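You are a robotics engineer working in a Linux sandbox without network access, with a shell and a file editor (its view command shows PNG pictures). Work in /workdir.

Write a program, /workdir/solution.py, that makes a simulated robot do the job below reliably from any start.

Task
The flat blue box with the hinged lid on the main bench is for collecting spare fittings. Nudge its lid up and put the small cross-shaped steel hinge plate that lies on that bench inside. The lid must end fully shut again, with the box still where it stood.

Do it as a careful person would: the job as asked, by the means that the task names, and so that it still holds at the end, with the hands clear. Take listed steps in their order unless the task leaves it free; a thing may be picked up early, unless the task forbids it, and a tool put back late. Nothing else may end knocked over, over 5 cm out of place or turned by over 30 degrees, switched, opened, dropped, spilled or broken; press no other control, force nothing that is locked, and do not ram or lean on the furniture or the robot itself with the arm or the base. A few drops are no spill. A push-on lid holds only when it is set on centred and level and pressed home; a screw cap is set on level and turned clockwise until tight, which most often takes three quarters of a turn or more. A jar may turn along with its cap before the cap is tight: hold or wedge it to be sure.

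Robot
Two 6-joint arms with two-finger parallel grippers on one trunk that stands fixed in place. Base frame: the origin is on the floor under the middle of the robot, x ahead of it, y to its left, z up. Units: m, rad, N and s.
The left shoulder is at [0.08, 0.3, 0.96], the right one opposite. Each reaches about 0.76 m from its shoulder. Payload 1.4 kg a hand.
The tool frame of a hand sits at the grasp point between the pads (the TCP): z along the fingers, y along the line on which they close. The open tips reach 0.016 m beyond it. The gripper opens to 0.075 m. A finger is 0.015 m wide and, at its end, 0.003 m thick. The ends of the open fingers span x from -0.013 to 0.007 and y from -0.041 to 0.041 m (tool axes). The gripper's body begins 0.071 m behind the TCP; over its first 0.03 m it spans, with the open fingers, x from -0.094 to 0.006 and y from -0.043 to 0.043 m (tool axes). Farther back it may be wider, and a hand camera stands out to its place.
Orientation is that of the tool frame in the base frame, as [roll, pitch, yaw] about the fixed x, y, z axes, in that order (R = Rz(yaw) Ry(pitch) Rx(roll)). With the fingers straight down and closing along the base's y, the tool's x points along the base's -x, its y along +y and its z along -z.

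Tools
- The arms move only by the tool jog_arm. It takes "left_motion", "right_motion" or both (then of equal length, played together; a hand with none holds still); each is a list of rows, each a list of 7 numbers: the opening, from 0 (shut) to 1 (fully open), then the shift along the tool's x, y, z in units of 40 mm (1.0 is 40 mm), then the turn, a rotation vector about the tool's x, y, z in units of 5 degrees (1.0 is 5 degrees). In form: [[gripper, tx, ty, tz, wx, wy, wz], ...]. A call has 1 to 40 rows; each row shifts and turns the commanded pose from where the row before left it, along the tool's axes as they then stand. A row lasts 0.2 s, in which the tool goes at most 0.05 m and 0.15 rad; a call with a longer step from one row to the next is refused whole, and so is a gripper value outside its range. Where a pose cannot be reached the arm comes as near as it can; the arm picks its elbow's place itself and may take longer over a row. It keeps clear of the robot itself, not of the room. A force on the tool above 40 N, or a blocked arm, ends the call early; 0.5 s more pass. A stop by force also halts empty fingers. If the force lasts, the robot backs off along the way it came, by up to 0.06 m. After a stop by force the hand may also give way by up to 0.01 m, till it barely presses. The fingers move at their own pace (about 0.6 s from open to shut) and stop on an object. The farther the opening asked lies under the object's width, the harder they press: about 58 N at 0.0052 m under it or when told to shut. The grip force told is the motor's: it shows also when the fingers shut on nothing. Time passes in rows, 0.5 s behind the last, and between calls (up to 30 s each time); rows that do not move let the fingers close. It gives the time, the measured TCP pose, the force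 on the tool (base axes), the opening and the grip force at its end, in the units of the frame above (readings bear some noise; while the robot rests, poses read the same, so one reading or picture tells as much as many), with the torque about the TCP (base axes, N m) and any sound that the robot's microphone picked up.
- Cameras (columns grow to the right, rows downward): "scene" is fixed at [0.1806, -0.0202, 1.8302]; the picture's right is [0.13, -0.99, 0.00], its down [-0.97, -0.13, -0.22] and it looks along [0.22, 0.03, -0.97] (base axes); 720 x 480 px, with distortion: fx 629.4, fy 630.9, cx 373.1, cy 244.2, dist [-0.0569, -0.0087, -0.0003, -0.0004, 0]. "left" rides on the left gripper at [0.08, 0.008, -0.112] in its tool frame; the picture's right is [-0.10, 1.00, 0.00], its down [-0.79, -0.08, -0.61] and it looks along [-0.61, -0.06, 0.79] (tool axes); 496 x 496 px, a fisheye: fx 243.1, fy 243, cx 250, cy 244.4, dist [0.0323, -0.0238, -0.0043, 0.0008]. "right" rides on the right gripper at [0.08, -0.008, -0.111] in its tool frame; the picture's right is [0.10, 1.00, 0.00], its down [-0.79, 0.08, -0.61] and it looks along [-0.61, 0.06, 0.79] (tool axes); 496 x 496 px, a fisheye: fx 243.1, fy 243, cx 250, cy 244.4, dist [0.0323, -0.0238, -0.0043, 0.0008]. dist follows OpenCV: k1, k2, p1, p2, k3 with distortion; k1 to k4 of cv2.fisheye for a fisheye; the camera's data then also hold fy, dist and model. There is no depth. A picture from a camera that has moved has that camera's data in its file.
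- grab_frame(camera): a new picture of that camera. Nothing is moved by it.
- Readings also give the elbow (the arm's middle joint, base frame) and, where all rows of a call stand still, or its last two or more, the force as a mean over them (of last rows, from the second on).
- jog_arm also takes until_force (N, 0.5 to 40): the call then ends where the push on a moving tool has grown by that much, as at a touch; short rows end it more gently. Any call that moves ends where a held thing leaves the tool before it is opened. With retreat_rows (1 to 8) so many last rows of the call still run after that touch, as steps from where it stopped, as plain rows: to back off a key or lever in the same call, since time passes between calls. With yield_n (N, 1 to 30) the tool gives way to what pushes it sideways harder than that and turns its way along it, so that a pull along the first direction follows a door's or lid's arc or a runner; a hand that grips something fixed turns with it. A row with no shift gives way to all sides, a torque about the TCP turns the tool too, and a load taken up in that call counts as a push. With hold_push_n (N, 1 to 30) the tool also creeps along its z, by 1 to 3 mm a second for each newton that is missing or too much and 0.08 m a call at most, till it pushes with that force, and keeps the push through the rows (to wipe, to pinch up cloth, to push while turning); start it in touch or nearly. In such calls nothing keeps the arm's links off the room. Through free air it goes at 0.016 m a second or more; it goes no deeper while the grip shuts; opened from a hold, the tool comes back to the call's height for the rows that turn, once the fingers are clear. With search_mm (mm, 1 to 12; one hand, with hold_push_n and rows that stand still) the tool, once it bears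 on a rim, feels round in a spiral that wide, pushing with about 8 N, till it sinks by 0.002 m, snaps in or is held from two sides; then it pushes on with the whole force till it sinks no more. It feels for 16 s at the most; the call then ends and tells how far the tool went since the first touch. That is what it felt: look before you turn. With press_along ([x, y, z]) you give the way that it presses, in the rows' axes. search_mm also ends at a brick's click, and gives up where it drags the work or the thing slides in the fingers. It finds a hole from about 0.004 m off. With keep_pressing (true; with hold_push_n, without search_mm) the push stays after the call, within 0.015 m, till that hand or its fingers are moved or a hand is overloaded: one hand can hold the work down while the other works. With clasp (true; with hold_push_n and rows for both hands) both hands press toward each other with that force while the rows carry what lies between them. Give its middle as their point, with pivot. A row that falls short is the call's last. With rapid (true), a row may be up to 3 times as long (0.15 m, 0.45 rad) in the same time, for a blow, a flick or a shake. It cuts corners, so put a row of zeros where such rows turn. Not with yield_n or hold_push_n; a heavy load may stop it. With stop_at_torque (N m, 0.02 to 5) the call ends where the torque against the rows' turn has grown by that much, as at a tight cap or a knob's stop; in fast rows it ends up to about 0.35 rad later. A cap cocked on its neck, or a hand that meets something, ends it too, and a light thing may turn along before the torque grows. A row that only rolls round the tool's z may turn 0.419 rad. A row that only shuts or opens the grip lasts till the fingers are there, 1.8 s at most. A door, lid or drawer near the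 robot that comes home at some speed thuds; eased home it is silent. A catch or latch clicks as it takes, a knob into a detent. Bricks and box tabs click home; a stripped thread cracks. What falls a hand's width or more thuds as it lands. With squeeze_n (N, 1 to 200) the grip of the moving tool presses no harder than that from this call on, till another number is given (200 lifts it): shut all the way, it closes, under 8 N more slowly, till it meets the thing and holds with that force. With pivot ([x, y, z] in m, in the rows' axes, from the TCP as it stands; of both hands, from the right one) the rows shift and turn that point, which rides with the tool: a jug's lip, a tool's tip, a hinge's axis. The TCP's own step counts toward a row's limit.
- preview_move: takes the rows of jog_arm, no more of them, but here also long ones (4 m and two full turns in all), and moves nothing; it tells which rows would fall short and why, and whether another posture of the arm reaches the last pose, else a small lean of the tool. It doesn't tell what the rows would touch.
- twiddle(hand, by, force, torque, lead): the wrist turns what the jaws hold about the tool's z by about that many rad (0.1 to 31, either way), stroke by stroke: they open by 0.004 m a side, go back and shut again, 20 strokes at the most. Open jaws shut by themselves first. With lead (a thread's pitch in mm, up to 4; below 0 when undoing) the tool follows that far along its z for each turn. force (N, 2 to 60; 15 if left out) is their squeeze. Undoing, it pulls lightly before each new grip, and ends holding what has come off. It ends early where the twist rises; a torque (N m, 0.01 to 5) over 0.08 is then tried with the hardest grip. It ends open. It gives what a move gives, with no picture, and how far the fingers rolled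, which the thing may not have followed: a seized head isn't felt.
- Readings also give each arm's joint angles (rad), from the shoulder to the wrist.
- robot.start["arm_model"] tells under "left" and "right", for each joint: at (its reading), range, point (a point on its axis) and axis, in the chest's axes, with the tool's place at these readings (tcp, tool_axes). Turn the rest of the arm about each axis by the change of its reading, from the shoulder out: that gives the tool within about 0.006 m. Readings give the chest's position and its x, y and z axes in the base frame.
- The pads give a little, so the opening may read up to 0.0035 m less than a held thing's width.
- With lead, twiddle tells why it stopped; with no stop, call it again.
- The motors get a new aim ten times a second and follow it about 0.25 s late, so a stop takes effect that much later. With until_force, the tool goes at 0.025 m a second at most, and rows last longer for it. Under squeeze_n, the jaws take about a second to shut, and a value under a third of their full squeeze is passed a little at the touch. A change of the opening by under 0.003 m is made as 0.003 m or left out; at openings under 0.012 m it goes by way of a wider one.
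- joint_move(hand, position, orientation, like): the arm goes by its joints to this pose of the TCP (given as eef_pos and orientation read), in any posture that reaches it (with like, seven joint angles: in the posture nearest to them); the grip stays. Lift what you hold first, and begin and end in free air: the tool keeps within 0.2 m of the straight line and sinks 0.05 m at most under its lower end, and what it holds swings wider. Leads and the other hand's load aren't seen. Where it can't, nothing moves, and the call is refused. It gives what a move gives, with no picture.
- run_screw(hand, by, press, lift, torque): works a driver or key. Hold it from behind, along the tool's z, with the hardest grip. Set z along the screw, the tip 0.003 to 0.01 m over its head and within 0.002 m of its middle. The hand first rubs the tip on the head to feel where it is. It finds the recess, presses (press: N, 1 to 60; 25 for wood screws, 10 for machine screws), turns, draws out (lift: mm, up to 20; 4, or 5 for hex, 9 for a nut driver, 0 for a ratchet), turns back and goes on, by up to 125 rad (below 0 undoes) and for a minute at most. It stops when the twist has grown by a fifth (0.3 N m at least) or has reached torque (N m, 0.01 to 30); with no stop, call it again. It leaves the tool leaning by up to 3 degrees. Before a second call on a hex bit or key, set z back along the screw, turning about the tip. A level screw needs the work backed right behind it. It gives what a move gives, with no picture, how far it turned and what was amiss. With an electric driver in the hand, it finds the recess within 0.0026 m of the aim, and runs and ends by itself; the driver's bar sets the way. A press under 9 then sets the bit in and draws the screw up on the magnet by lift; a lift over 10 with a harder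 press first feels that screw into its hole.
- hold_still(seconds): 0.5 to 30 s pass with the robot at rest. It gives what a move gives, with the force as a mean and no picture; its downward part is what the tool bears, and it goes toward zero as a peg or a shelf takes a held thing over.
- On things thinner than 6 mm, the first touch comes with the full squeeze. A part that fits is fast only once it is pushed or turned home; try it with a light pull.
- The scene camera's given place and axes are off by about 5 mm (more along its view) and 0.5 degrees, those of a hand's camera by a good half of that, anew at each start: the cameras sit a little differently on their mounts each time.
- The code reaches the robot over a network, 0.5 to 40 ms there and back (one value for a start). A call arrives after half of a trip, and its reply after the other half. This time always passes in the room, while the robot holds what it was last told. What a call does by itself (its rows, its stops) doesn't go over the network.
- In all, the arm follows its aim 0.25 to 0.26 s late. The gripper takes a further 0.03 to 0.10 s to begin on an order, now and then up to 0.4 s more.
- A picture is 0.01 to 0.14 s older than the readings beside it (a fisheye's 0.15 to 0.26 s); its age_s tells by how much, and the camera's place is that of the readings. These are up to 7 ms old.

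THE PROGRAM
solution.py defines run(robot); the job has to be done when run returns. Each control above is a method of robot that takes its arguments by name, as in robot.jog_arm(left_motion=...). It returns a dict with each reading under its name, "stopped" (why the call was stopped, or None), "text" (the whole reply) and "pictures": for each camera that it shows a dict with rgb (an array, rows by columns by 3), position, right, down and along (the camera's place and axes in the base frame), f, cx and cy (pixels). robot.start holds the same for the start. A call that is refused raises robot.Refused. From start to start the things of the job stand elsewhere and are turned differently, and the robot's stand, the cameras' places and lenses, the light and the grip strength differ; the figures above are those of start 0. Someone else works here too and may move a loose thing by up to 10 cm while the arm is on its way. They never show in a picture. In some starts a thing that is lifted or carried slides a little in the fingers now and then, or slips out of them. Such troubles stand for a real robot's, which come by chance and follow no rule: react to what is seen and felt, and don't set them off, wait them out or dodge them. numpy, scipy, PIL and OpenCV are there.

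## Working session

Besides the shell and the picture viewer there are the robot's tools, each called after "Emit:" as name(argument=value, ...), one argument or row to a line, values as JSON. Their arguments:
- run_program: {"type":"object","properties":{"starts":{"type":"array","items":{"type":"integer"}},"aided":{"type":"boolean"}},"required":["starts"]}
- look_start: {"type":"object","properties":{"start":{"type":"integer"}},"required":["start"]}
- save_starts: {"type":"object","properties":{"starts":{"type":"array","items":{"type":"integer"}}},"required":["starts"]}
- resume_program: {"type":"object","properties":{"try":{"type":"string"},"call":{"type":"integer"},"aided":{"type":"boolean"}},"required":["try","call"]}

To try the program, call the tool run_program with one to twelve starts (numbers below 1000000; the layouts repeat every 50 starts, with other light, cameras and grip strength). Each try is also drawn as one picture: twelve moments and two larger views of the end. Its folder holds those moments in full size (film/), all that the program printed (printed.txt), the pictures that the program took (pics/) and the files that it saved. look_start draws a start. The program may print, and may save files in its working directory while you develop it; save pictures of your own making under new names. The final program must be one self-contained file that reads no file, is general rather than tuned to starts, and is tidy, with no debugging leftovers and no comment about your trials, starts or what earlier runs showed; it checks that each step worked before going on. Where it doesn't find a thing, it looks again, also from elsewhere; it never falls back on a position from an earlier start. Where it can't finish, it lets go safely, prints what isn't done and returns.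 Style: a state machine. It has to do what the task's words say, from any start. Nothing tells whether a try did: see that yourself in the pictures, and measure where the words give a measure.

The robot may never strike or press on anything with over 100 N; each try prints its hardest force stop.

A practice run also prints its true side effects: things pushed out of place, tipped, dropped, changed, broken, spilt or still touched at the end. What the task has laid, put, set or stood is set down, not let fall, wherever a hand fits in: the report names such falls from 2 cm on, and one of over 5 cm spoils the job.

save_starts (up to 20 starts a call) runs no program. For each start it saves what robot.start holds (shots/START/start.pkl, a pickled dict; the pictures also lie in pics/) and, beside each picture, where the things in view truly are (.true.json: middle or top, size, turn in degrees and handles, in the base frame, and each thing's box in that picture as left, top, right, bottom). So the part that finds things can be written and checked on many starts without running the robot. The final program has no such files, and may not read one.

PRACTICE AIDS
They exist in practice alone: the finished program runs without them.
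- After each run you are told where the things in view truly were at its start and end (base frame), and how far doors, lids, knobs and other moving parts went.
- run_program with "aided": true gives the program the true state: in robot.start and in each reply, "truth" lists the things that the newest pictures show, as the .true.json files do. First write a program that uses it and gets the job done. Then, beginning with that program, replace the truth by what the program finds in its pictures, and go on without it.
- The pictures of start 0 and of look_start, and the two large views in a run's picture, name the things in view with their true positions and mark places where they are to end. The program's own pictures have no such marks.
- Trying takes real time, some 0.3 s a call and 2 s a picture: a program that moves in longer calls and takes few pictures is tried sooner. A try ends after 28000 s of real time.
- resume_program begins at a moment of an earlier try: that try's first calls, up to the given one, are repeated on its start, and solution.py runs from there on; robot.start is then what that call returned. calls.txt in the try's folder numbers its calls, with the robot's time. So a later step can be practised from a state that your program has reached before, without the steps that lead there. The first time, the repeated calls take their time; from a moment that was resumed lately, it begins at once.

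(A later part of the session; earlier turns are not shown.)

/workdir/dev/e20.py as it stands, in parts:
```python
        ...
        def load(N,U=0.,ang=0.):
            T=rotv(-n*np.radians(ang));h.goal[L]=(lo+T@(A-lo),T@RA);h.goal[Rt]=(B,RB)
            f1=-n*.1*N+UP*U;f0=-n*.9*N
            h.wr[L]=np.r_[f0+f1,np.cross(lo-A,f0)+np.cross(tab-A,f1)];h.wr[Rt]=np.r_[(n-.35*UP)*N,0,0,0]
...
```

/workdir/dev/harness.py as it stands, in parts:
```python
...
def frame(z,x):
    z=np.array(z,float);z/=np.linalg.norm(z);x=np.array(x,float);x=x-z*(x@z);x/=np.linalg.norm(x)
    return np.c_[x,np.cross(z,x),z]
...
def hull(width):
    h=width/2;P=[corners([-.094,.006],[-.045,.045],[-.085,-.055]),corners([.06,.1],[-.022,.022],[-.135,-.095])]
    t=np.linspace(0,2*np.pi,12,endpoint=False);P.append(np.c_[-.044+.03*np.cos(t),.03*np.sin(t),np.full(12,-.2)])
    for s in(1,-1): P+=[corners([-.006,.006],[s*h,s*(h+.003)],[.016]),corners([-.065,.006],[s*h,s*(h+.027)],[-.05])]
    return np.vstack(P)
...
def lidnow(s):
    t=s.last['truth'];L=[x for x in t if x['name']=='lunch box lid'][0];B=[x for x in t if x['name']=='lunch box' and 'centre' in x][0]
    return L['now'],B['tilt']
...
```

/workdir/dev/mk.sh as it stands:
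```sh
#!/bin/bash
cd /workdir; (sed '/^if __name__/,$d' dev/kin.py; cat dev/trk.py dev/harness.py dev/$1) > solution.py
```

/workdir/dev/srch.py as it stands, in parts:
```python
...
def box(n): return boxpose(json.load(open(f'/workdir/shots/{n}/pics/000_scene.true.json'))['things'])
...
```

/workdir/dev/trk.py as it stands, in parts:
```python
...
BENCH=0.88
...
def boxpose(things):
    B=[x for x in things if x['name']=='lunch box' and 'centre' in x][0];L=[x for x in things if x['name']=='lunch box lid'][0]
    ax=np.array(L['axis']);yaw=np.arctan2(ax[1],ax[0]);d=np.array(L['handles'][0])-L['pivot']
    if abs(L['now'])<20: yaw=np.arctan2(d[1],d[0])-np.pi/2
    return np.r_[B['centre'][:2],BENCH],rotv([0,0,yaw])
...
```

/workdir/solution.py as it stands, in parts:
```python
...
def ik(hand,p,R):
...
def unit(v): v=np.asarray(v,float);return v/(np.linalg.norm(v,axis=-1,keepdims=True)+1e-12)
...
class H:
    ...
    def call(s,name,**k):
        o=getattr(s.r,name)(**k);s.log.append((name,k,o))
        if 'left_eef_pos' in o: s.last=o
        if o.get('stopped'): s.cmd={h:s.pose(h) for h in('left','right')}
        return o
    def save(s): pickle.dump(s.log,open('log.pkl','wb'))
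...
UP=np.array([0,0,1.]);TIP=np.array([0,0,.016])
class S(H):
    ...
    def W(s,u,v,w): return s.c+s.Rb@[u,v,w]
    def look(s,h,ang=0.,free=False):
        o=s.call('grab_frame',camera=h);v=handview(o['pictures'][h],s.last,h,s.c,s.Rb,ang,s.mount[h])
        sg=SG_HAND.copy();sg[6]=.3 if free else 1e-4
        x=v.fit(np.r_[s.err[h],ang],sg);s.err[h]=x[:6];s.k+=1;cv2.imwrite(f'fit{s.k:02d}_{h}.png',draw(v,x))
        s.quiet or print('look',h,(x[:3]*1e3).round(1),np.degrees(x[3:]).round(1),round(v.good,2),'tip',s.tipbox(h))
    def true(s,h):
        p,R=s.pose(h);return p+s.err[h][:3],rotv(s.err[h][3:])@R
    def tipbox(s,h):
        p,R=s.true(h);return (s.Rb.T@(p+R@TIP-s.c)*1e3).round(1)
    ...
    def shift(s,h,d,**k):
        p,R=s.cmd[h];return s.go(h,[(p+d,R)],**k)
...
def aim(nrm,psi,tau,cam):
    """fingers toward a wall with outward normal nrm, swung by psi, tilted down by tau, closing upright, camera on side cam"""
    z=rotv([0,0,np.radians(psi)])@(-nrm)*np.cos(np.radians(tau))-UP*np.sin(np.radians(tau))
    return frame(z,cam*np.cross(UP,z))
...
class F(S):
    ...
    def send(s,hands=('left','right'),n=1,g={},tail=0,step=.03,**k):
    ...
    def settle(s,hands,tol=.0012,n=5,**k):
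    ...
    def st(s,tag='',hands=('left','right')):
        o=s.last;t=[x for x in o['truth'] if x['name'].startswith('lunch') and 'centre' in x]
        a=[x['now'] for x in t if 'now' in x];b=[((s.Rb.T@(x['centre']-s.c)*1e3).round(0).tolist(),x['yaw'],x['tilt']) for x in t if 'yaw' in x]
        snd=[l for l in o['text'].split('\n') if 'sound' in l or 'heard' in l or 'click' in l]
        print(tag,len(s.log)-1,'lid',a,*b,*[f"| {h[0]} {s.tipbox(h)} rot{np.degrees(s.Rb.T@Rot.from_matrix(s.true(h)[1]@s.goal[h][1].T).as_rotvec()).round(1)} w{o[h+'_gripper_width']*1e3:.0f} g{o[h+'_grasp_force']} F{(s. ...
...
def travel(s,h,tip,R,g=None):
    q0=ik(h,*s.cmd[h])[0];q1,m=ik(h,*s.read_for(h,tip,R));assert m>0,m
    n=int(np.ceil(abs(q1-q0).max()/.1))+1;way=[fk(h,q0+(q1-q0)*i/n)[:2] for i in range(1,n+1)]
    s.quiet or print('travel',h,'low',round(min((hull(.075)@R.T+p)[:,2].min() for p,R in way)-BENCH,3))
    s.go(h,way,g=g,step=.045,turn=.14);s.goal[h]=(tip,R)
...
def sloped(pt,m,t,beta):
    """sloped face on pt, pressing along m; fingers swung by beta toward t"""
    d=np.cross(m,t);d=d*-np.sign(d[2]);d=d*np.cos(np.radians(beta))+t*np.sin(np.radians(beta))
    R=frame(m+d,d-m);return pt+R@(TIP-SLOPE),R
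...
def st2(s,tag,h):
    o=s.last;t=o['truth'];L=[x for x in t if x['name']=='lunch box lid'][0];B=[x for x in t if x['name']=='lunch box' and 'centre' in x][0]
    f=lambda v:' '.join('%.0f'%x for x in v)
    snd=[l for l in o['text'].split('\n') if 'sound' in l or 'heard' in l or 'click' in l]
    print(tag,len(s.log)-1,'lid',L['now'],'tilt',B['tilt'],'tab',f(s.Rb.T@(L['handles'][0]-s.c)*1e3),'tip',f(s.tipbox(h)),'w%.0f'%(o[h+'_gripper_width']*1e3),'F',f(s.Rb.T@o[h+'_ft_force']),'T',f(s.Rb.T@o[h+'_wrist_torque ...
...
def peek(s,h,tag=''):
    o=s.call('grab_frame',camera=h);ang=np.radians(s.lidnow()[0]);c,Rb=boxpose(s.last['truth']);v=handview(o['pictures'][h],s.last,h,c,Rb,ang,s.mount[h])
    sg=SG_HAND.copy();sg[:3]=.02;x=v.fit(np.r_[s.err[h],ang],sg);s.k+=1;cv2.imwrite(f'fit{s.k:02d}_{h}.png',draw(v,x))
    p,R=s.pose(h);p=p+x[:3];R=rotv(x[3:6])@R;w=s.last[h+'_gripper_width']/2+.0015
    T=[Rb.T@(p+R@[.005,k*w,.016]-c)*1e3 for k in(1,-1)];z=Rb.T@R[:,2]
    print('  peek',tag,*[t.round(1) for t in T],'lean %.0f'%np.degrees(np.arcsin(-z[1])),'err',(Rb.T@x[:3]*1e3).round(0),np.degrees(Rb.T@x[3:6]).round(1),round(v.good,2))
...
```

```bash
cd /workdir; cat shots/38/pics/000_scene.true.json | python3 -m json.tool | tr -d '\n ' | head -c 3500; echo; ls runs | tail -30; cat runs/048*/printed.txt | head -20; cat dev/e17.py dev/e20.py
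```

```text
{"time_s":0.0,"things":[{"name":"hingeplate","centre":[0.505,0.274,0.884],"size":[0.05,0.036,0.009],"yaw":-70.0,"tilt":0,"foot_top_z":[0.88,0.889],"box":[200,217,233,241]},{"name":"lunchbox","top":[0.479,0.034,0.884],"size":[0.182,0.11],"yaw":161.0},{"name":"roundknob","centre":[0.535,-0.238,0.892],"size":[0.03,0.03,0.025],"yaw":90.0,"tilt":0,"foot_top_z":[0.88,0.905],"box":[524,196,543,215]},{"name":"lunchbox","centre":[0.479,0.034,0.901],"size":[0.21,0.138,0.043],"yaw":161.0,"tilt":0,"foot_top_z":[0.88,0.923],"box":[307,198,427,307]},{"name":"lunchboxlid","centre":[0.48,0.037,0.947],"handles":[[0.502,0.102,0.93]],"moves":"turns","axis":[0.95,-0.32,0.0],"pivot":[0.456,-0.033,0.924],"now":-0.0,"shut_open":[0.0,105.0],"box":[304,160,425,305]},{"name":"filledtrimboard","centre":[0.7,-0.35,0.889],"size":[0.24,0.13,0.018],"yaw":-88.0,"tilt":0,"foot_top_z":[0.88,0.898],"box":[512,77,665,156]},{"name":"freshlygluedblock","centre":[0.41,0.69,0.905],"size":[0.1,0.046,0.05],"yaw":-88.0,"tilt":0,"foot_top_z":[0.88,0.93]},{"name":"freshlygluedblock","centre":[0.47,0.69,0.905],"size":[0.1,0.046,0.05],"yaw":-90.0,"tilt":0,"foot_top_z":[0.88,0.93]},{"name":"darkpinesample","centre":[0.575,0.64,0.89],"size":[0.16,0.06,0.02],"yaw":-87.0,"tilt":0,"foot_top_z":[0.88,0.9],"box":[-5,171,50,212]},{"name":"middlerunnerscrew","centre":[0.74,0.35,0.91],"moves":"slides","axis":[0.0,0.0,-1.0],"now":0.0,"shut_open":[0.0,0.014],"box":[174,92,181,100]},{"name":"rightrunnerscrew","centre":[0.74,0.24,0.896],"moves":"slides","axis":[0.0,0.0,-1.0],"now":0.014,"shut_open":[0.0,0.014],"box":[240,95,245,101]},{"name":"mitredreturnpiece","centre":[0.67,-0.55,0.889],"size":[0.05,0.07,0.018],"yaw":-90.0,"tilt":0,"foot_top_z":[0.88,0.898],"box":[685,109,724,150]}]}
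027_start38
028_start38
029_start38
030_start38
031_start38
032_start38
033_start138
033_start188
033_start238
033_start38
033_start88
034_start138
034_start188
034_start238
035_start138
036_start138
037_start138
038_start138
039_start138
040_start138
041_start138
041_start38
042_start138
043_start138
044_start138
045_start38
045_start88
046_start38
047_start38
048_start38
Traceback (most recent call last):
  File "solution.py", line 391, in run
    h.travel(a,t+UP*.08,Rr,0);h.goal[a]=(t+UP*.03,Rr);h.send([a]);h.look(a);h.goal[a]=(t,Rr);h.settle([a],tol=.002)
    ~~~~~~~~^^^^^^^^^^^^^^^^^
  File "solution.py", line 348, in travel
    q0=ik(h,*s.cmd[h])[0];q1,m=ik(h,*s.read_for(h,tip,R));assert m>0,m
                                                                 ^^^
AssertionError: -0.10540207997945794
FLEX=.00055
def run(robot):
    h=F(robot);n=h.Rb[:,1];u=h.Rb[:,0];L,Rt='left','right'
    for a in(L,Rt):
        if h.mount[a] is None: h.mount[a]=np.zeros(3)
    try:
        for a in(L,Rt): h.shift(a,UP*.11)
        lo=h.W(-.043,.0672,.024)
        A,RA,d=twotip(lo,h.W(0.014,.0715,.040),n,27)
        t=np.radians(38);RB=frame(n*np.cos(t)-UP*np.sin(t),-UP);E=h.W(-.03,-.069,.056);B=E+RB[:,0]*.005
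        for a,t,R,g in((Rt,B-n*.02,RB,.8),(L,A+n*.02,RA,d/.075)):
            h.travel(a,t+UP*.09,R,g);h.goal[a]=(t+UP*.04,R);h.send([a]);h.look(a);h.goal[a]=(t,R);h.settle([a],tol=.003)
        h.look(L);h.goal={L:(A+n*.004,RA),Rt:(B-n*.004,RB)};h.settle([L,Rt])
        def load(N,ang=0.):
            T=rotv(-n*np.radians(ang));h.goal[L]=(lo+T@(A-lo)-n*FLEX*N,T@RA);h.goal[Rt]=(B+n*.0002*N,RB)
            f=-n*N;h.wr[L]=np.r_[f,np.cross(lo-A,f)];b=(n-.5*UP)*N;h.wr[Rt]=np.r_[b,0,0,0]
        for N in(4,14,23,30): load(N);o=h.send(n=2)
        h.st2('press',L);h.st2('brace',Rt);out=[]
        for ang in range(3,28,3):
            if o['stopped']: return
            load(N,ang);o=h.send([L]);out.append((ang,*h.lidnow(),round(h.Rb[:,1]@o['left_wrist_torque'],1),round(h.Rb[:,2]@o['left_wrist_torque'],1)))
            if h.lidnow()[1]>=4 or h.lidnow()[0]>2: break
        print(' '.join(str(np.array(x).tolist()) for x in out[-5:]));h.st2('end',L);h.peek(L)
        for N in(20,10,3,0): load(N,ang);h.send(n=2)
        h.goal={L:(A+n*.03,RA),Rt:(B-n*.03,RB)};h.send(n=3)
        if h.lidnow()[0]<1: return
        h.goal[L]=(A+n*.03+UP*.08,RA);h.send([L]);h.c,h.Rb=boxpose(h.last['truth'])
        R=frame(-UP+.3*np.array([1,-.3,0]),[-.8,-.6,0]);h.travel(L,h.W(0,.045,.10),R,0);h.settle([L]);h.look(L,np.radians(2.6));h.goal[L]=(h.W(0,.045,.082),R);h.settle([L])
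        fz=[]
        for i in range(22):
            h.shift(L,-UP*.005);fz.append((h.lidnow()[0],round(h.last['left_ft_force'][2])))
            if h.lidnow()[0]<.2: break
        print(len(fz),fz[-4:]);h.shift(L,UP*.09)
    finally: h.save()
FAC=np.array([1.15,1.15,1.15,1.06,1.06,1.06])
def run(robot):
    h=F(robot);n=h.Rb[:,1];u=h.Rb[:,0];L,Rt='left','right'
    for a in(L,Rt):
        if h.mount[a] is None: h.mount[a]=np.zeros(3)
    try:
        for a in(L,Rt): h.shift(a,UP*.11)
        lo=h.W(-.058,.0675,.028);tab=h.W(.014,.075,.048)
        A,RA,d=twotip(lo,h.W(0.014,.0700,.040),n,37)
        t=np.radians(38);RB=frame(n*np.cos(t)-UP*np.sin(t),-UP);E=h.W(-.04,-.069,.055);B=E+RB[:,0]*.005
        for a,t,R,g in((Rt,B-n*.02,RB,.8),(L,A+n*.02,RA,d/.075)):
            h.travel(a,t+UP*.09,R,g);h.goal[a]=(t+UP*.04,R);h.send([a]);h.look(a);h.goal[a]=(t,R);h.settle([a],tol=.003)
        h.look(L);h.look(Rt);h.goal={L:(A+n*.004,RA),Rt:(B-n*.004,RB)};h.settle([L,Rt])
        def load(N,U=0.,ang=0.):
            T=rotv(-n*np.radians(ang));h.goal[L]=(lo+T@(A-lo),T@RA);h.goal[Rt]=(B,RB)
            f1=-n*.1*N+UP*U;f0=-n*.9*N
            h.wr[L]=np.r_[f0+f1,np.cross(lo-A,f0)+np.cross(tab-A,f1)];h.wr[Rt]=np.r_[(n-.35*UP)*N,0,0,0]
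        def lag(): return np.linalg.norm(h.cmd[L][0]-h.pose(L)[0])
        for N in(4,14,22,28): load(N);o=h.send(n=2)
        N=min(34,N*.124/lag());load(N);o=h.send(n=2)
        h.st2('press %.0f %.3f'%(N,lag()),L);h.st2('brace',Rt);out=[]
        if PEEK: h.peek(L);h.peek(Rt)
        for k in range(1,12):
            if o['stopped']: return
            U=min(k*1.,7);load(N,U,2*k);o=h.send([L]);out.append('%d:%.1f,%d z%.0f T%.0f,%.0f'%(k,*h.lidnow(),h.tipbox(L)[2],n@o['left_wrist_torque']*10,o['left_wrist_torque'][2]*10))
            if PEEK and k%3==0: h.peek(L)
            if h.lidnow()[1]>=5 or h.lidnow()[0]>2: break
        print(' | '.join(out[-11 if PEEK else -3:]));h.st2('end %.3f'%lag(),L)
        for M in(20,10,3,0): load(M,M/N*U,2*k*M/N);h.send(n=2)
        h.goal={L:(A+n*.03,RA),Rt:(B-n*.03,RB)};h.send(n=3)
        if h.lidnow()[0]<1: return
        h.goal[L]=(A+n*.03+UP*.08,RA);h.send([L]);h.c,h.Rb=boxpose(h.last['truth'])
        R=frame(-UP+.3*np.array([1,-.3,0]),[-.8,-.6,0]);h.travel(L,h.W(0,.045,.10),R,0);h.settle([L]);h.look(L,np.radians(2.6));h.goal[L]=(h.W(0,.045,.082),R);h.settle([L])
        fz=[]
        for i in range(24):
            h.shift(L,-UP*.004);fz.append((h.lidnow()[0],round(h.last['left_ft_force'][2],1)))
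            if h.lidnow()[0]<.2: break
        print('CLOSE',len(fz),fz[-3:]);h.shift(L,UP*.09)
    finally: h.save()
PEEK=True
```

View /workdir/start0/pics/000_scene.png

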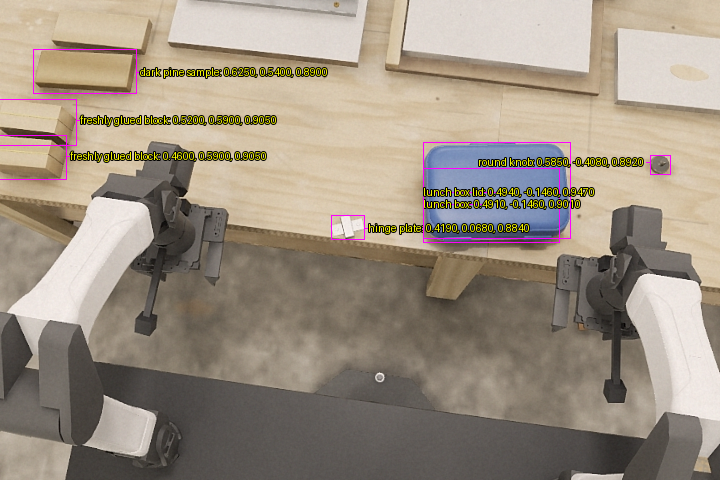

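```bash
cd /workdir; cat dev/srch.py; cat > dev/dry.py <<'E'
"""kinematic dry run: python dev/dry.py START  (solution.py must be built)"""
import sys,pickle,json,runpy,numpy as np,os
from scipy.spatial.transform import Rotation as Rot
sys.path.insert(0,'/workdir/dev');from kin import *
n=int(sys.argv[1])%50
class Fake:
    class Refused(Exception): pass
    def __init__(s):
        s.start=pickle.load(open(f'/workdir/shots/{n}/start.pkl','rb'));s.start['truth']=json.load(open(f'/workdir/shots/{n}/pics/000_scene.true.json'))['things'];s.start.setdefault('text','');s.start.setdefault('stopped',None)
        s.o=dict(s.start);s.P={h:(np.array(s.o[h+'_eef_pos']),Rot.from_euler('xyz',s.o[h+'_orientation']).as_matrix()) for h in('left','right')};s.k=0;s.worst=9
    def jog_arm(s,**k):
        s.k+=1;o=dict(s.o)
        for h in('left','right'):
            rows=k.get(h+'_motion')
            if not rows: continue
            assert len(rows)<=40
            p,R=s.P[h]
            for r in rows:
                assert np.linalg.norm(r[1:4])*.04<=.0501 and np.linalg.norm(r[4:])*np.radians(5)<=.1501 and 0<=r[0]<=1,r
                p=p+R@np.array(r[1:4])*.04;R=R@Rot.from_rotvec(np.array(r[4:])*np.radians(5)).as_matrix();q,m=ik(h,p,R)
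                if m<0.02: print('DRY call',s.k,h,'margin',round(m,3))
            s.P[h]=(p,R);o[h+'_gripper_width']=r[0]*.075
            if q is not None and not CONTACT[0]: o[h+'_eef_pos']=list(p);o[h+'_orientation']=list(Rot.from_matrix(R).as_euler('xyz'));o[h+'_joint angles']=list(np.insert(q,2,0))
        o['time_s']+=1;o['stopped']=None;o['text']='';s.o=o;return o
    def grab_frame(s,camera): return {'pictures':s.start['pictures'],'text':'','stopped':None,'truth':s.start['truth']}
    def hold_still(s,seconds): return s.o
CONTACT=[False]
g=runpy.run_path('/workdir/solution.py');os.makedirs('/tmp/dry',exist_ok=True);os.chdir('/tmp/dry')
g['S'].look=lambda *a,**k:None;g['F'].peek=lambda *a,**k:None
g['run'](Fake())
E
cat > dev/e27.py <<'E'
def run(robot):
    h=F(robot);n=h.Rb[:,1];u=h.Rb[:,0];L,Rt='left','right'
    for a in(L,Rt):
        if h.mount[a] is None: h.mount[a]=np.zeros(3)
    def tab(): return [x for x in h.last['truth'] if x['name']=='lunch box lid'][0]['handles'][0][2]*1e3-930
    def slide(tag,d,k,span):
        for sg in(1,-1):
            t0=h.tipbox(L);out=[]
            for i in range(k):
                h.shift(L,h.Rb@d*sg*.007,tail=2);Fb=h.Rb.T@h.last['left_ft_force'];x=(h.tipbox(L)-t0)@d
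                out.append('%.0f:%.1f'%(x,Fb@d))
                if abs(x)>span or h.last['stopped']: break
            print(tag,sg,' '.join(out),'N %.0f tab %.0f'%(Fb[1],tab()))
    try:
        for a in(L,Rt): h.shift(a,UP*.11)
        m=unit(n-.6*UP);E=h.W(-.04,-.0645,.0695);B,RB=sloped(E,m,u,25);R=aim(n,35,24,-1);A=h.W(-.05,.069,.034)
        for a,t,Rr in((Rt,B-m*.02,RB),(L,A+n*.02,R)):
            h.travel(a,t+UP*.08,Rr,0);h.goal[a]=(t+UP*.03,Rr);h.send([a]);h.look(a);h.goal[a]=(t,Rr);h.settle([a],tol=.002)
        slide('free z',-UP,3,11);slide('free u',np.array([1.,0,0]),4,11)
        h.goal={L:(A+n*.004,R),Rt:(B-m*.004,RB)};h.settle([L,Rt],tol=.002);h.goal={L:(A,R),Rt:(B,RB)}
        for N in(5,12,22):
            h.wr[L]=np.r_[-n*N+UP*.15*N,0,0,0];b=(n-.6*UP)*N;h.wr[Rt]=np.r_[b,np.cross(E-B,b)];h.send(n=2)
        h.st2('load',L);h.st2('brace',Rt);h.peek(L)
        slide('wall z',-UP,8,9);h.peek(L);slide('wall u',np.array([1.,0,0]),8,9);h.peek(L);h.call('grab_frame',camera=Rt);h.st('end')
        h.wr={a:np.zeros(6) for a in(L,Rt)};h.send(n=4)
    finally: h.save()
E
dev/mk.sh e27.py; python dev/dry.py 38
```

```text
import sys,json,pickle
exec(open('/workdir/dev/kin.py').read().split("if __name__")[0]);exec(open('/workdir/dev/trk.py').read());exec(open('/workdir/dev/harness.py').read())
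def box(n): return boxpose(json.load(open(f'/workdir/shots/{n}/pics/000_scene.true.json'))['things'])
if __name__=='__main__':
  c,Rb=box(0)
  for h,sg in(('left',-1),('right',1)):
    nrm=Rb[:,0]*sg;print(h,nrm)
    for psi in(20,30,40,50):
      for tau in(12,16,20,25):
        for cam in(1,-1):
          R=wallframe(nrm,-sg*psi,tau,cam);tip=c+Rb@[sg*.101,.025,.038];p=tip-R@TIP
          q,m=ik(h,p,R);P=hull(.045)@R.T+p
          if m>0: print(psi,tau,cam,round(m,2),'zmin',((P[:,2]-BENCH)*1e3).min().round(),'wall',np.sort((P-tip)@nrm*1e3)[[0,8]].round(),'ytilt',np.degrees(np.arccos(abs(R[2,1]))).round(),q.round(2))
free z 1 7:-0.7 14:-0.7 N 1 tab 0
free z -1 -7:-0.7 -14:-0.7 N 1 tab 0
free u 1 7:0.2 14:0.2 N 1 tab 0
free u -1 -7:0.2 -14:0.2 N 1 tab 0
load 20 lid -0.0 tilt 0 tab -0 72 50 tip -90 -6 68 w0 F 0 1 1 T 0 0 -1 
brace 20 lid -0.0 tilt 0 tab -0 72 50 tip -68 15 31 w0 F -1 0 0 T 0 0 1 
wall z 1 7:-0.7 14:-0.7 N 1 tab 0
wall z -1 -7:-0.7 -14:-0.7 N 1 tab 0
wall u 1 7:0.2 14:0.2 N 1 tab 0
wall u -1 -7:0.2 -14:0.2 N 1 tab 0
end 29 lid [-0.0] ([0.0, 0.0, 21.0], 161.0, 0) | l [-90.1  -6.5  68.4] rot[-12.1   2.9 -14.1] w0 g0.1 F[0. 1. 1.] | r [-67.7  15.3  30.7] rot[14.5  4.9 10.4] w0 g0.1 F[-1.  0.  0.] 
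```

Emit:
run_program(
  starts=[38],
  aided=true,
)

```text
start 38: the program ran to its end; ended at 50 s after 49 calls; force stops 0; side effects: lunch box lid is still touched; picture: runs/049_start38/film.png
truly, at the start (base frame, m): hinge plate middle [0.505, 0.274, 0.884], turned -70.0 degrees; lunch box top [0.479, 0.034, 0.884], turned 161.0 degrees; round knob middle [0.535, -0.238, 0.892], turned 90.0 degrees; lunch box middle [0.479, 0.034, 0.901], turned 161.0 degrees; lunch box lid middle [0.48, 0.037, 0.947], turned to -0.0 degrees (shut 0.0, open 105.0); filled trim board middle [0.7, -0.35, 0.889], turned -88.0 degrees; freshly glued block middle [0.41, 0.69, 0.905], turned -88.0 degrees; freshly glued block middle [0.47, 0.69, 0.905], turned -90.0 degrees; dark pine sample middle [0.575, 0.64, 0.89], turned -87.0 degrees; middle runner screw middle [0.74, 0.35, 0.91], slid to 0.0 (shut 0.0, open 0.014); right runner screw middle [0.74, 0.24, 0.896], slid to 0.014 (shut 0.0, open 0.014); mitred return piece middle [0.67, -0.55, 0.889], turned -90.0 degrees
truly, at the end (base frame, m): hinge plate middle [0.505, 0.274, 0.884], turned -70.0 degrees; lunch box lid middle [0.478, 0.035, 0.947], turned to -0.0 degrees (shut 0.0, open 105.0); lunch box middle [0.478, 0.033, 0.902], turned 169.0 degrees; round knob middle [0.535, -0.238, 0.892], turned 90.0 degrees; right runner screw middle [0.74, 0.24, 0.896], slid to 0.014 (shut 0.0, open 0.014); marked drawer front middle [0.74, -0.03, 0.901], turned -90.0 degrees; middle runner screw middle [0.74, 0.35, 0.91], slid to 0.0 (shut 0.0, open 0.014); filled trim board middle [0.7, -0.35, 0.889], turned -88.0 degrees; left runner screw middle [0.74, 0.46, 0.91], slid to 0.0 (shut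 0.0, open 0.014)
truly, parts that move: lunch box lid turns from 0 (shut) to 105 (open) degrees: -0 at the start, -0 to 0.1 on the way, -0 at the end; middle runner screw slides from 0 (shut) to 14 (open) mm: 0 at the start, 0 to 0 on the way, 0 at the end; right runner screw slides from 0 (shut) to 14 (open) mm: 14 at the start, 14 to 14 on the way, 14 at the end; left runner screw slides from 0 (shut) to 14 (open) mm: 0 at the start, 0 to 0 on the way, 0 at the end
free z 1 5:-2.1 9:-2.4 17:-1.4 N 0 tab 0
free z -1 0:2.0 -1:1.4 -9:2.2 N 0 tab 0
free u 1 7:-4.2 14:-3.7 N -3 tab 0
free u -1 -4:2.1 -11:4.5 N 1 tab 0
load 32 lid -0.0 tilt 0 tab -6 70 50 tip -56 55 35 w0 F 2 22 -7 T 1 -1 -0 
brace 32 lid -0.0 tilt 0 tab -6 70 50 tip -31 -74 50 w0 F 1 -22 13 T 5 1 2 
  peek  [-54.3  67.3  26.9] [-53.7  66.3  29.6] lean 52 err [ 9. 10. -9.] [-1.2  7.6  4.2] 0.74
wall z 1 1:2.4 3:1.0 11:1.1 N 20 tab 1
wall z -1 -0:3.4 -1:4.6 -8:5.4 -14:6.3 N 20 tab 1
  peek  [-55.   67.9  30.5] [-54.4  66.8  33.3] lean 56 err [11. 10. -9.] [-0.6  7.9  2.4] 0.67
wall u 1 8:-4.3 14:-7.1 N 18 tab 1
wall u -1 -1:2.4 -8:1.0 -15:0.7 N 21 tab 1
  peek  [-56.   68.9  41.6] [-55.5  67.8  44.4] lean 56 err [11. 10. -8.] [0.  7.9 3. ] 0.66
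end 48 lid [0.0] ([-0.0, -2.0, 22.0], 169.0, 0) | l [-62.2  51.2  48.2] rot[-1.4  0.2 -2.3] w0 g44.0 F[ 1. 21. -2.] | r [-26.2 -76.8  50. ] rot[-0.4 -2.1  0.4] w0 g43.4 F[  1. -21.  13.]
```

```bash
cd /workdir; cat dev/lg3.py; for r in 033_start38 033_start88 033_start138; do echo $r; cat runs/$r/printed.txt; done; ls runs/033_start88 runs/033_start88/pics; cat dev/e25.py
```

```text
from srch import *
log=pickle.load(open(f'../runs/{sys.argv[1]}/log.pkl','rb'));c,Rb=boxpose(log[0][2]['truth']);f=lambda v:' '.join('%4.0f'%x for x in v)
for i in range(int(sys.argv[2]),min(len(log),int(sys.argv[3])+1)):
    name,a,o=log[i]
    if name=='grab_frame': continue
    L=[x for x in o['truth'] if x['name']=='lunch box lid'][0];s=''
    for h in('left','right'):
        R=Rot.from_euler('xyz',o[h+'_orientation']).as_matrix();s+=' | '+f(Rb.T@(o[h+'_eef_pos']+R@TIP-c)*1e3)+' F'+f(Rb.T@o[h+'_ft_force'])
    print(i,'tab',f(Rb.T@(L['handles'][0]-c)*1e3),'piv',f(Rb.T@(L['pivot']-c)*1e3),s,(o['stopped'] or '')[:40])
033_start38
press 21 lid -0.0 tilt 0 tab -0 69 51 tip -14 55 21 w56 F -1 26 -4 T 4 -3 -6 
brace 21 lid -0.0 tilt 0 tab -0 69 51 tip -38 -69 42 w60 F -1 -29 12 T 1 -1 1 
[6.0, -0.0, 0.0, -0.2, -0.5] [9.0, 0.1, 0.0, -0.0, -0.5] [12.0, 0.1, 0.0, 0.1, -0.5] [15.0, 0.4, 0.0, 0.2, -0.1] [18.0, 2.8, 0.0, -0.1, 0.1]
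end 27 lid 2.8 tilt 0 tab -0 69 57 tip -14 56 27 w56 F 9 23 -3 T 8 -1 1 
  peek  [-37.5  62.5   0.1] [12.8 68.7 30.1] lean 24 err [  6.  17. -21.] [-3.3  8.   3.8] 0.97
47 left t 44.0 p [0.4911 0.0618 0.9808] err mm [ 5.7 -2.3 27.5] deg [-2.  -3.1  0.1] F [5.5, -3.0, 3.6] w 0.0 stop stopped in row 1 (left hand): the force on the tool passed its limit at 40 N (the readings are from after the stop); the commanded pose is now the measured one [] [(-0.0,), ([0.48, 0.029, 0.902], 160.0, 0)]
6 [(1.9, 8), (1.8, 8), (1.7, 9), (-0.0, 4)]
033_start88
press 23 lid -0.0 tilt 0 tab 1 67 51 tip -10 54 24 w56 F -2 28 -3 T 4 -3 -6 
brace 23 lid -0.0 tilt 0 tab 1 67 51 tip -37 -70 42 w60 F -3 -29 12 T 1 -2 -1 
[9.0, 0.0, 0.0, -0.1, -0.4] [12.0, 0.1, 1.0, 0.1, -0.4] [15.0, 0.1, 1.0, 0.2, -0.3] [18.0, 0.2, 1.0, 0.4, -0.2] [21.0, 3.3, 0.0, -0.0, 0.2]
end 30 lid 3.3 tilt 0 tab 1 67 59 tip -13 55 28 w56 F 6 24 -3 T 8 -0 2 
  peek  [-35.   66.7   8.9] [13.9 71.4 41.3] lean 21 err [  6.  20. -12.] [0.5 8.2 4.7] 0.97
8 [(1.8, 11), (1.9, 11), (1.7, 13), (-0.0, 14)]
033_start138
press 23 lid -0.0 tilt 0 tab 1 66 51 tip -11 52 28 w56 F 6 28 -4 T 2 -2 -6 
brace 23 lid -0.0 tilt 0 tab 1 66 51 tip -37 -72 38 w60 F -1 -30 10 T 1 -3 1 
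[15.0, 0.1, 1.0, 0.1, -0.3] [18.0, 0.1, 1.0, 0.3, 0.0] [21.0, 0.1, 1.0, 0.5, -0.2] [24.0, 0.0, 1.0, 0.2, 0.2] [27.0, 0.0, 2.0, 0.1, 0.3]
end 32 lid 0.0 tilt 2 tab -2 66 56 tip -14 54 32 w56 F 8 23 -6 T 7 1 3 
  peek  [-30.5  63.5   0.5] [15.1 71.2 36.7] lean 24 err [  6.  18. -23.] [-3.7  7.9  4.3] 0.96
runs/033_start88:
calls.txt
film
film.png
fit01_right.png
fit02_left.png
fit03_left.png
fit04_left.png
fit05_left.png
log.pkl
pics
printed.txt
solution.py

runs/033_start88/pics:
000_left.json
000_left.png
000_right.json
000_right.png
000_scene.json
000_scene.png
006_right.json
006_right.png
012_left.json
012_left.png
015_left.json
015_left.png
036_left.json
036_left.png
051_left.json
051_left.png
def run(robot):
    h=F(robot);n=h.Rb[:,1];u=h.Rb[:,0];L,Rt='left','right'
    for a in(L,Rt):
        if h.mount[a] is None: h.mount[a]=np.zeros(3)
    def rebox(): h.c,h.Rb=boxpose(h.last['truth'])
    try:
        for a in(L,Rt): h.shift(a,UP*.11)
        for name,at,dr in((38,(-.02,0.),n),(48,(-.02,.01),-n),(58,(-.02,.0),n)):
            R=rotv(-n*np.radians(name))@frame(-UP,-n)
            rebox();A=h.W(*at,.073)
            h.travel(L,A+UP*.05,R,0);h.settle([L],tol=.004);h.look(L);h.goal[L]=(A+UP*.003,R);h.settle([L],tol=.003);h.goal[L]=(A,R)
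            h.wr[L]=np.r_[-UP*10,0,0,0];h.send([L],n=4);t0=h.true(L);t0=t0[0]+t0[1]@TIP;out=[];c0=boxpose(h.last['truth'])[0]
            for k in range(1,12):
                h.wr[L]=np.r_[-UP*10+dr*1.3*k,0,0,0];h.send([L]);Fb=np.array(h.last['left_ft_force']);c=boxpose(h.last['truth'])[0]
                t=h.true(L);d=(t[0]+t[1]@TIP-t0)@dr*1e3;out.append('%.0f,%.0f:%.0f/%.0f'%(d,(c-c0)@dr*1e3,-Fb@dr,Fb[2]))
                if d>20 or h.last['stopped']: break
            print(name,' '.join(out));h.wr[L]=np.r_[-UP*10,0,0,0];h.goal[L]=(A+dr*.02,R);h.send([L],n=2);h.wr[L]=np.zeros(6);h.goal[L]=(A+UP*.05+dr*.02,R);h.send([L],n=4)
        h.travel(L,h.W(-.05,.13,.14),R,1)
        rebox();n=h.Rb[:,1];u=h.Rb[:,0];R=rotv(-n*.06)@steep(n,u,22,0);A=h.W(0,.0695,.043)-R[:,0]*.006;print('margin',ik(L,A-R@TIP,R)[1],ik(L,A+UP*.04-R@TIP,R)[1])
        h.travel(L,A+n*.03+UP*.035,R,1);h.look(L);h.goal[L]=(A+n*.015,R);h.settle([L]);h.look(L);h.settle([L],tol=.0008);h.goal[L]=(A,R);h.settle([L]);h.peek(L)
        h.send([L],g={L:0},tail=4);h.st2('shut',L);h.peek(L)
        for k in range(3): h.shift(L,UP*.012);h.st2('lift',L)
        h.shift(L,-UP*.036);h.send([L],g={L:1},tail=3)
    finally: h.save()
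```

```bash
cd /workdir; cat > dev/e28.py <<'E'
def run(robot):
    h=F(robot);L,Rt='left','right'
    for a in(L,Rt):
        if h.mount[a] is None: h.mount[a]=np.zeros(3)
    def rebox(): h.c,h.Rb=boxpose(h.last['truth'])
    try:
        for a in(L,Rt): h.shift(a,UP*.11)
        for w,ang,side in((.028,25,1),(.058,25,-1),(.028,40,1),(.058,40,-1)):
            rebox();n=h.Rb[:,1];u=h.Rb[:,0];k=np.tan(np.radians(ang))
            # front wall (side 1) is pushed along -n+k*u, the rear wall (side -1) along n-k*u
            a=L if side>0 else Rt;A=h.W(-.069*k,.069,w) if side>0 else h.W(-.069*k,-.069,w);d=unit(h.c+UP*w-A)
            R=frame(-n*side*.7+[.35,0,0]-UP,[-1,0,0])
            h.travel(a,A+n*side*.012+UP*.07,R,0);h.settle([a],tol=.004);h.look(a);h.goal[a]=(A+n*side*.008,R);h.settle([a],tol=.002);h.look(a)
            out=[]
            for i in range(7):
                h.shift(a,d*.007);c,Rb=boxpose(h.last['truth']);p,Rr=h.true(a);t=Rb.T@(p+Rr@TIP-c)*1e3
                out.append('%.0f,%.0f,%.0f/%.0f,%.0f'%(*t,np.linalg.norm(c-h.c)*1e3,np.degrees(np.arctan2(*(h.Rb.T@Rb[:,0])[1::-1]))))
            print(w,ang,side,' '.join(out));h.shift(a,n*side*.03);h.shift(a,UP*.08+n*side*.05)
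    finally: h.save()
E
dev/mk.sh e28.py; python dev/dry.py 38
```

```text
0.028 25 1 -29,71,28/0,0 -26,64,28/0,0 -23,58,28/0,0 -20,52,28/0,0 -17,45,28/0,0 -14,39,28/0,0 -11,33,28/0,0
0.058 25 -1 -29,-71,58/0,0 -26,-64,58/0,0 -23,-58,58/0,0 -20,-52,58/0,0 -17,-45,58/0,0 -14,-39,58/0,0 -11,-33,58/0,0
0.028 40 1 -53,72,28/0,0 -49,66,28/0,0 -44,61,28/0,0 -40,56,28/0,0 -35,50,28/0,0 -31,45,28/0,0 -26,39,28/0,0
0.058 40 -1 -53,-72,58/0,0 -49,-66,58/0,0 -44,-61,58/0,0 -40,-56,58/0,0 -35,-50,58/0,0 -31,-45,58/0,0 -26,-39,58/0,0
```

Emit:
run_program(
  starts=[38],
  aided=true,
)

```text
start 38: the program ran to its end; ended at 56 s after 70 calls; force stops 0; side effects: none; picture: runs/050_start38/film.png
truly, at the start (base frame, m): hinge plate middle [0.505, 0.274, 0.884], turned -70.0 degrees; lunch box top [0.479, 0.034, 0.884], turned 161.0 degrees; round knob middle [0.535, -0.238, 0.892], turned 90.0 degrees; lunch box middle [0.479, 0.034, 0.901], turned 161.0 degrees; lunch box lid middle [0.48, 0.037, 0.947], turned to -0.0 degrees (shut 0.0, open 105.0); filled trim board middle [0.7, -0.35, 0.889], turned -88.0 degrees; freshly glued block middle [0.41, 0.69, 0.905], turned -88.0 degrees; freshly glued block middle [0.47, 0.69, 0.905], turned -90.0 degrees; dark pine sample middle [0.575, 0.64, 0.89], turned -87.0 degrees; middle runner screw middle [0.74, 0.35, 0.91], slid to 0.0 (shut 0.0, open 0.014); right runner screw middle [0.74, 0.24, 0.896], slid to 0.014 (shut 0.0, open 0.014); mitred return piece middle [0.67, -0.55, 0.889], turned -90.0 degrees
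truly, at the end (base frame, m): hinge plate middle [0.505, 0.274, 0.884], turned -70.0 degrees; lunch box lid middle [0.501, 0.021, 0.947], turned to -0.0 degrees (shut 0.0, open 105.0); lunch box middle [0.5, 0.018, 0.902], turned 160.0 degrees; round knob middle [0.535, -0.238, 0.892], turned 90.0 degrees; right runner screw middle [0.74, 0.24, 0.896], slid to 0.014 (shut 0.0, open 0.014); marked drawer front middle [0.74, -0.03, 0.901], turned -90.0 degrees; middle runner screw middle [0.74, 0.35, 0.91], slid to 0.0 (shut 0.0, open 0.014); filled trim board middle [0.7, -0.35, 0.889], turned -88.0 degrees; left runner screw middle [0.74, 0.46, 0.91], slid to 0.0 (shut 0.0, open 0.014)
truly, parts that move: lunch box lid turns from 0 (shut) to 105 (open) degrees: -0 at the start, -0 to -0 on the way, -0 at the end; middle runner screw slides from 0 (shut) to 14 (open) mm: 0 at the start, 0 to 0 on the way, 0 at the end; right runner screw slides from 0 (shut) to 14 (open) mm: 14 at the start, 14 to 14 on the way, 14 at the end; left runner screw slides from 0 (shut) to 14 (open) mm: 0 at the start, 0 to 0 on the way, 0 at the end
0.028 25 1 -31,71,24/1,0 -30,71,24/6,1 -29,70,25/12,2 -26,71,28/18,3 -26,71,28/25,3 -27,70,29/31,3 -26,70,29/38,3
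0.058 25 -1 -33,-72,56/0,0 -29,-66,57/0,0 -24,-65,56/3,-1 -19,-66,56/9,-2 -16,-66,56/16,-3 -12,-66,56/21,-3 -9,-66,56/28,-3
0.028 40 1 -52,68,27/0,0 -49,68,26/3,1 -47,66,27/7,1 -41,67,27/12,3 -40,66,26/16,3 -36,66,26/22,4 -33,65,26/26,4
0.058 40 -1 -49,-72,55/0,-0 -45,-66,56/0,-0 -40,-65,56/2,-1 -33,-66,55/7,-3 -29,-66,54/12,-3 -23,-66,54/18,-4 -18,-65,54/22,-5
```

```bash
cd /workdir; cat > dev/e29.py <<'E'
def run(robot):
    h=F(robot);n=h.Rb[:,1];u=h.Rb[:,0];L,Rt='left','right'
    for a in(L,Rt):
        if h.mount[a] is None: h.mount[a]=np.zeros(3)
    def tab(): return [x for x in h.last['truth'] if x['name']=='lunch box lid'][0]['handles'][0][2]*1e3-930
    def slide(tag,d,k,span,signs=(1,-1)):
        for sg in signs:
            t0=h.tipbox(L);out=[]
            for i in range(k):
                h.shift(L,h.Rb@d*sg*.006);Fb=h.Rb.T@h.last['left_ft_force'];x=(h.tipbox(L)-t0)@d
                out.append('%.0f:%.1f'%(x,Fb@d)+('(%.1f,%.0f)'%(h.lidnow()[0],tab()) if h.lidnow()[0]>0.05 or tab()>1.5 else ''))
                if abs(x)>span or h.last['stopped'] or tab()>8: break
            print(tag,sg,' '.join(out),'N %.0f'%Fb[1]);h.peek(L)
    def squeeze(A,R,uu,g,at):
        m=unit(n-.6*UP);E=h.W(uu,-.0645,.0695);B,RB=sloped(E,m,u,25)
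        for a,t,Rr,gg in((Rt,B-m*.02,RB,0),(L,A+n*.02,R,g)):
            h.travel(a,t+UP*.07,Rr,gg);h.goal[a]=(t+UP*.03,Rr);h.send([a]);h.look(a);h.goal[a]=(t,Rr);h.settle([a],tol=.002)
        h.goal={L:(A+n*.004,R),Rt:(B-m*.004,RB)};h.settle([L,Rt],tol=.002);h.goal={L:(A,R),Rt:(B,RB)}
        for N in(5,12,20):
            f=-n*N+UP*.1*N;h.wr[L]=np.r_[f,np.cross(at-A,f)];b=(n-.6*UP)*N;h.wr[Rt]=np.r_[b,np.cross(E-B,b)];h.send(n=2)
        h.st2('load',L);h.peek(L);return B,RB,m
    try:
        for a in(L,Rt): h.shift(a,UP*.11)
        R=aim(n,35,24,-1);A=h.W(-.058,.069,.036);B,RB,m=squeeze(A,R,-.06,0,A)
        slide('seam',UP,12,26)
        h.wr={a:np.zeros(6) for a in(L,Rt)};h.send(n=4);h.goal={L:(A+n*.03+UP*.08,R),Rt:(B-m*.05,RB)};h.send(n=4)
        h.c,h.Rb=boxpose(h.last['truth']);n=h.Rb[:,1];u=h.Rb[:,0]
        th,ta=np.radians([45,40]);y=-u*np.cos(th)-n*np.sin(th);z=np.cos(ta)*(-n*np.cos(th)+u*np.sin(th))-UP*np.sin(ta);R=frame(z,-np.cross(y,z)*np.sign(np.cross(y,z)[2])*-1)
        at=h.W(-.068,.0665,.030);A=at+y*.0375-R[:,0]*.005;squeeze(A,R,-.068,1,at)
        slide('pad',-UP,8,9)
        h.wr={a:np.zeros(6) for a in(L,Rt)};h.send(n=4)
    finally: h.save()
E
dev/mk.sh e29.py; python dev/dry.py 38
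```

```text
load 12 lid -0.0 tilt 0 tab -0 72 50 tip -94 2 62 w0 F 0 1 1 T 0 0 -1 
seam 1 6:0.7 12:0.7 18:0.7 24:0.7 30:0.7 N 1
seam -1 -6:0.7 -12:0.7 -18:0.7 -24:0.7 -30:0.7 N 1Traceback (most recent call last):
  File "/workdir/dev/dry.py", line 30, in <module>
    g['run'](Fake())
    ~~~~~~~~^^^^^^^^
  File "/workdir/solution.py", line 402, in run
    at=h.W(-.068,.0665,.030);A=at+y*.0375-R[:,0]*.005;squeeze(A,R,-.068,1,at)
                                                      ~~~~~~~^^^^^^^^^^^^^^^^
  File "/workdir/solution.py", line 390, in squeeze
    h.travel(a,t+UP*.07,Rr,gg);h.goal[a]=(t+UP*.03,Rr);h.send([a]);h.look(a);h.goal[a]=(t,Rr);h.settle([a],tol=.002)
    ~~~~~~~~^^^^^^^^^^^^^^^^^^
  File "/workdir/solution.py", line 348, in travel
    q0=ik(h,*s.cmd[h])[0];q1,m=ik(h,*s.read_for(h,tip,R));assert m>0,m
                                                                 ^^^
AssertionError: -0.2721667714574858
```

```bash
cd /workdir/dev; cat > g5.py <<'E'
from srch import *
c,Rb=box(38);u,n=Rb[:,0],Rb[:,1];W=lambda *p:c+Rb@p
for su in(-1,1):
 for th in(15,25,35,45,60):
  for ta in(25,40,55):
   for fl in(1,-1):
    t,a=np.radians([th,ta]);y=su*u*np.cos(t)-n*np.sin(t);z=np.cos(a)*(-n*np.cos(t)-su*u*np.sin(t))-UP*np.sin(a);x=np.cross(y,z);x*=np.sign(x[2])*fl;R=frame(z,x)
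    at=W(su*.068,.0665,.03);A=at+y*.0375
    m=min(ik('left',A+d-R@TIP,R)[1] for d in(0,n*.02+UP*.07,n*.02))
    if m>0.03: print(su,th,ta,fl,round(m,2),'zmin',((hull(.075)@R.T+A-R@TIP)[:,2].min()-BENCH).round(3))
E
python g5.py
```

```text
-1 15 25 1 0.35 zmin -0.025
-1 15 25 -1 0.29 zmin -0.014
-1 15 40 1 0.37 zmin 0.004
-1 15 40 -1 0.32 zmin 0.025
-1 15 55 1 0.32 zmin 0.027
-1 15 55 -1 0.27 zmin 0.027
-1 25 25 1 0.22 zmin -0.025
-1 25 25 -1 0.43 zmin -0.014
-1 25 40 1 0.24 zmin 0.004
-1 25 40 -1 0.59 zmin 0.025
-1 25 55 1 0.19 zmin 0.027
-1 25 55 -1 0.43 zmin 0.027
-1 35 25 -1 0.54 zmin -0.014
-1 35 40 -1 0.79 zmin 0.025
-1 35 55 -1 0.57 zmin 0.027
-1 45 25 -1 0.61 zmin -0.014
-1 45 40 -1 0.86 zmin 0.025
-1 45 55 -1 0.68 zmin 0.027
-1 60 25 -1 0.51 zmin -0.014
-1 60 40 -1 0.78 zmin 0.025
-1 60 55 -1 0.79 zmin 0.027
```

```bash
cd /workdir; python - <<'E'
s=open('dev/e29.py').read()
s=s.replace("np.radians([45,40])","np.radians([40,33])").replace("R=frame(z,-np.cross(y,z)*np.sign(np.cross(y,z)[2])*-1)","R=frame(z,-UP)").replace("at=h.W(-.068,.0665,.030);A=at+y*.0375-R[:,0]*.005","at=h.W(-.068,.0675,.036);A=at+y*.0375+R[:,0]*.005").replace("slide('pad',-UP,8,9)","slide('pad',-UP,6,7)")
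open('dev/e29.py','w').write(s)
E
dev/mk.sh e29.py; python dev/dry.py 38
```

```text
load 12 lid -0.0 tilt 0 tab -0 72 50 tip -94 2 62 w0 F 0 1 1 T 0 0 -1 
seam 1 6:0.7 12:0.7 18:0.7 24:0.7 30:0.7 N 1
seam -1 -6:0.7 -12:0.7 -18:0.7 -24:0.7 -30:0.7 N 1
load 34 lid -0.0 tilt 0 tab -0 72 50 tip -138 -42 67 w75 F 0 1 1 T 0 0 -1 
pad 1 6:-0.7 12:-0.7 N 1
pad -1 -6:-0.7 -12:-0.7 N 1
```

Emit:
run_program(
  starts=[38],
  aided=true,
)

```text
start 38: the program ran to its end; ended at 56 s after 66 calls; force stops 0; side effects: lunch box lid is still touched; picture: runs/051_start38/film.png
truly, at the start (base frame, m): hinge plate middle [0.505, 0.274, 0.884], turned -70.0 degrees; lunch box top [0.479, 0.034, 0.884], turned 161.0 degrees; round knob middle [0.535, -0.238, 0.892], turned 90.0 degrees; lunch box middle [0.479, 0.034, 0.901], turned 161.0 degrees; lunch box lid middle [0.48, 0.037, 0.947], turned to -0.0 degrees (shut 0.0, open 105.0); filled trim board middle [0.7, -0.35, 0.889], turned -88.0 degrees; freshly glued block middle [0.41, 0.69, 0.905], turned -88.0 degrees; freshly glued block middle [0.47, 0.69, 0.905], turned -90.0 degrees; dark pine sample middle [0.575, 0.64, 0.89], turned -87.0 degrees; middle runner screw middle [0.74, 0.35, 0.91], slid to 0.0 (shut 0.0, open 0.014); right runner screw middle [0.74, 0.24, 0.896], slid to 0.014 (shut 0.0, open 0.014); mitred return piece middle [0.67, -0.55, 0.889], turned -90.0 degrees
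truly, at the end (base frame, m): hinge plate middle [0.505, 0.274, 0.884], turned -70.0 degrees; lunch box lid middle [0.477, 0.04, 0.947], turned to -0.0 degrees (shut 0.0, open 105.0); lunch box middle [0.477, 0.038, 0.902], turned 164.0 degrees; round knob middle [0.535, -0.238, 0.892], turned 90.0 degrees; marked drawer front middle [0.74, -0.03, 0.901], turned -90.0 degrees; right runner screw middle [0.74, 0.24, 0.896], slid to 0.014 (shut 0.0, open 0.014); middle runner screw middle [0.74, 0.35, 0.91], slid to 0.0 (shut 0.0, open 0.014); filled trim board middle [0.7, -0.35, 0.889], turned -88.0 degrees
truly, parts that move: lunch box lid turns from 0 (shut) to 105 (open) degrees: -0 at the start, -0 to 0.1 on the way, -0 at the end; middle runner screw slides from 0 (shut) to 14 (open) mm: 0 at the start, 0 to 0 on the way, 0 at the end; right runner screw slides from 0 (shut) to 14 (open) mm: 14 at the start, 14 to 14 on the way, 14 at the end; left runner screw slides from 0 (shut) to 14 (open) mm: 0 at the start, 0 to 0 on the way, 0 at the end
load 18 lid -0.0 tilt 0 tab -0 72 51 tip -60 61 39 w0 F 1 20 -3 T 1 0 0 
  peek  [-63.2  68.5  30.1] [-62.5  67.5  32.9] lean 49 err [ 9. 11. -9.] [-2.2  7.7  2.6] 0.75
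seam 1 1:-5.4 2:-7.5 2:-9.1 12:-8.5(0.1,1) 12:-9.0(0.1,1) 13:-9.7(0.1,2) 17:-10.3(0.1,6) 29:-6.8(0.1,18) N 19
  peek  [-69.7  71.7  45. ] [-69.   70.7  47.7] lean 50 err [  2.  18. -24.] [-5.7  6.3  3.1] 0.57
seam -1 0:-5.0(0.1,18) N 19
  peek  [-67.2  72.1  45.1] [-66.6  71.2  47.9] lean 50 err [  2.  18. -24.] [-7.9  5.1  3.4] 0.52
load 50 lid -0.0 tilt 0 tab 1 73 51 tip -100 36 35 w75 F 4 20 -6 T -2 -1 5 
  peek  [-71.7  73.1  27.3] [-132.2   23.9   26.1] lean 40 err [  1.  14. -19.] [-0.4  7.7  3.7] 0.87
pad 1 1:-1.8 1:-3.4 2:-4.0 3:-5.3 4:-5.8 4:-5.1 N 18
  peek  [-70.1  73.4  26.6] [-124.9   18.4   18.5] lean 35 err [  2.  16. -19.] [-1.5  7.5  2.9] 0.9
pad -1 -0:-1.4 -1:2.4 -2:6.1 -2:4.5 -3:5.7 -3:6.0 N 17
  peek  [-71.1  72.9  27. ] [-130.9   22.9   23.9] lean 39 err [  1.  14. -20.] [-0.3  7.4  3.6] 0.88
```

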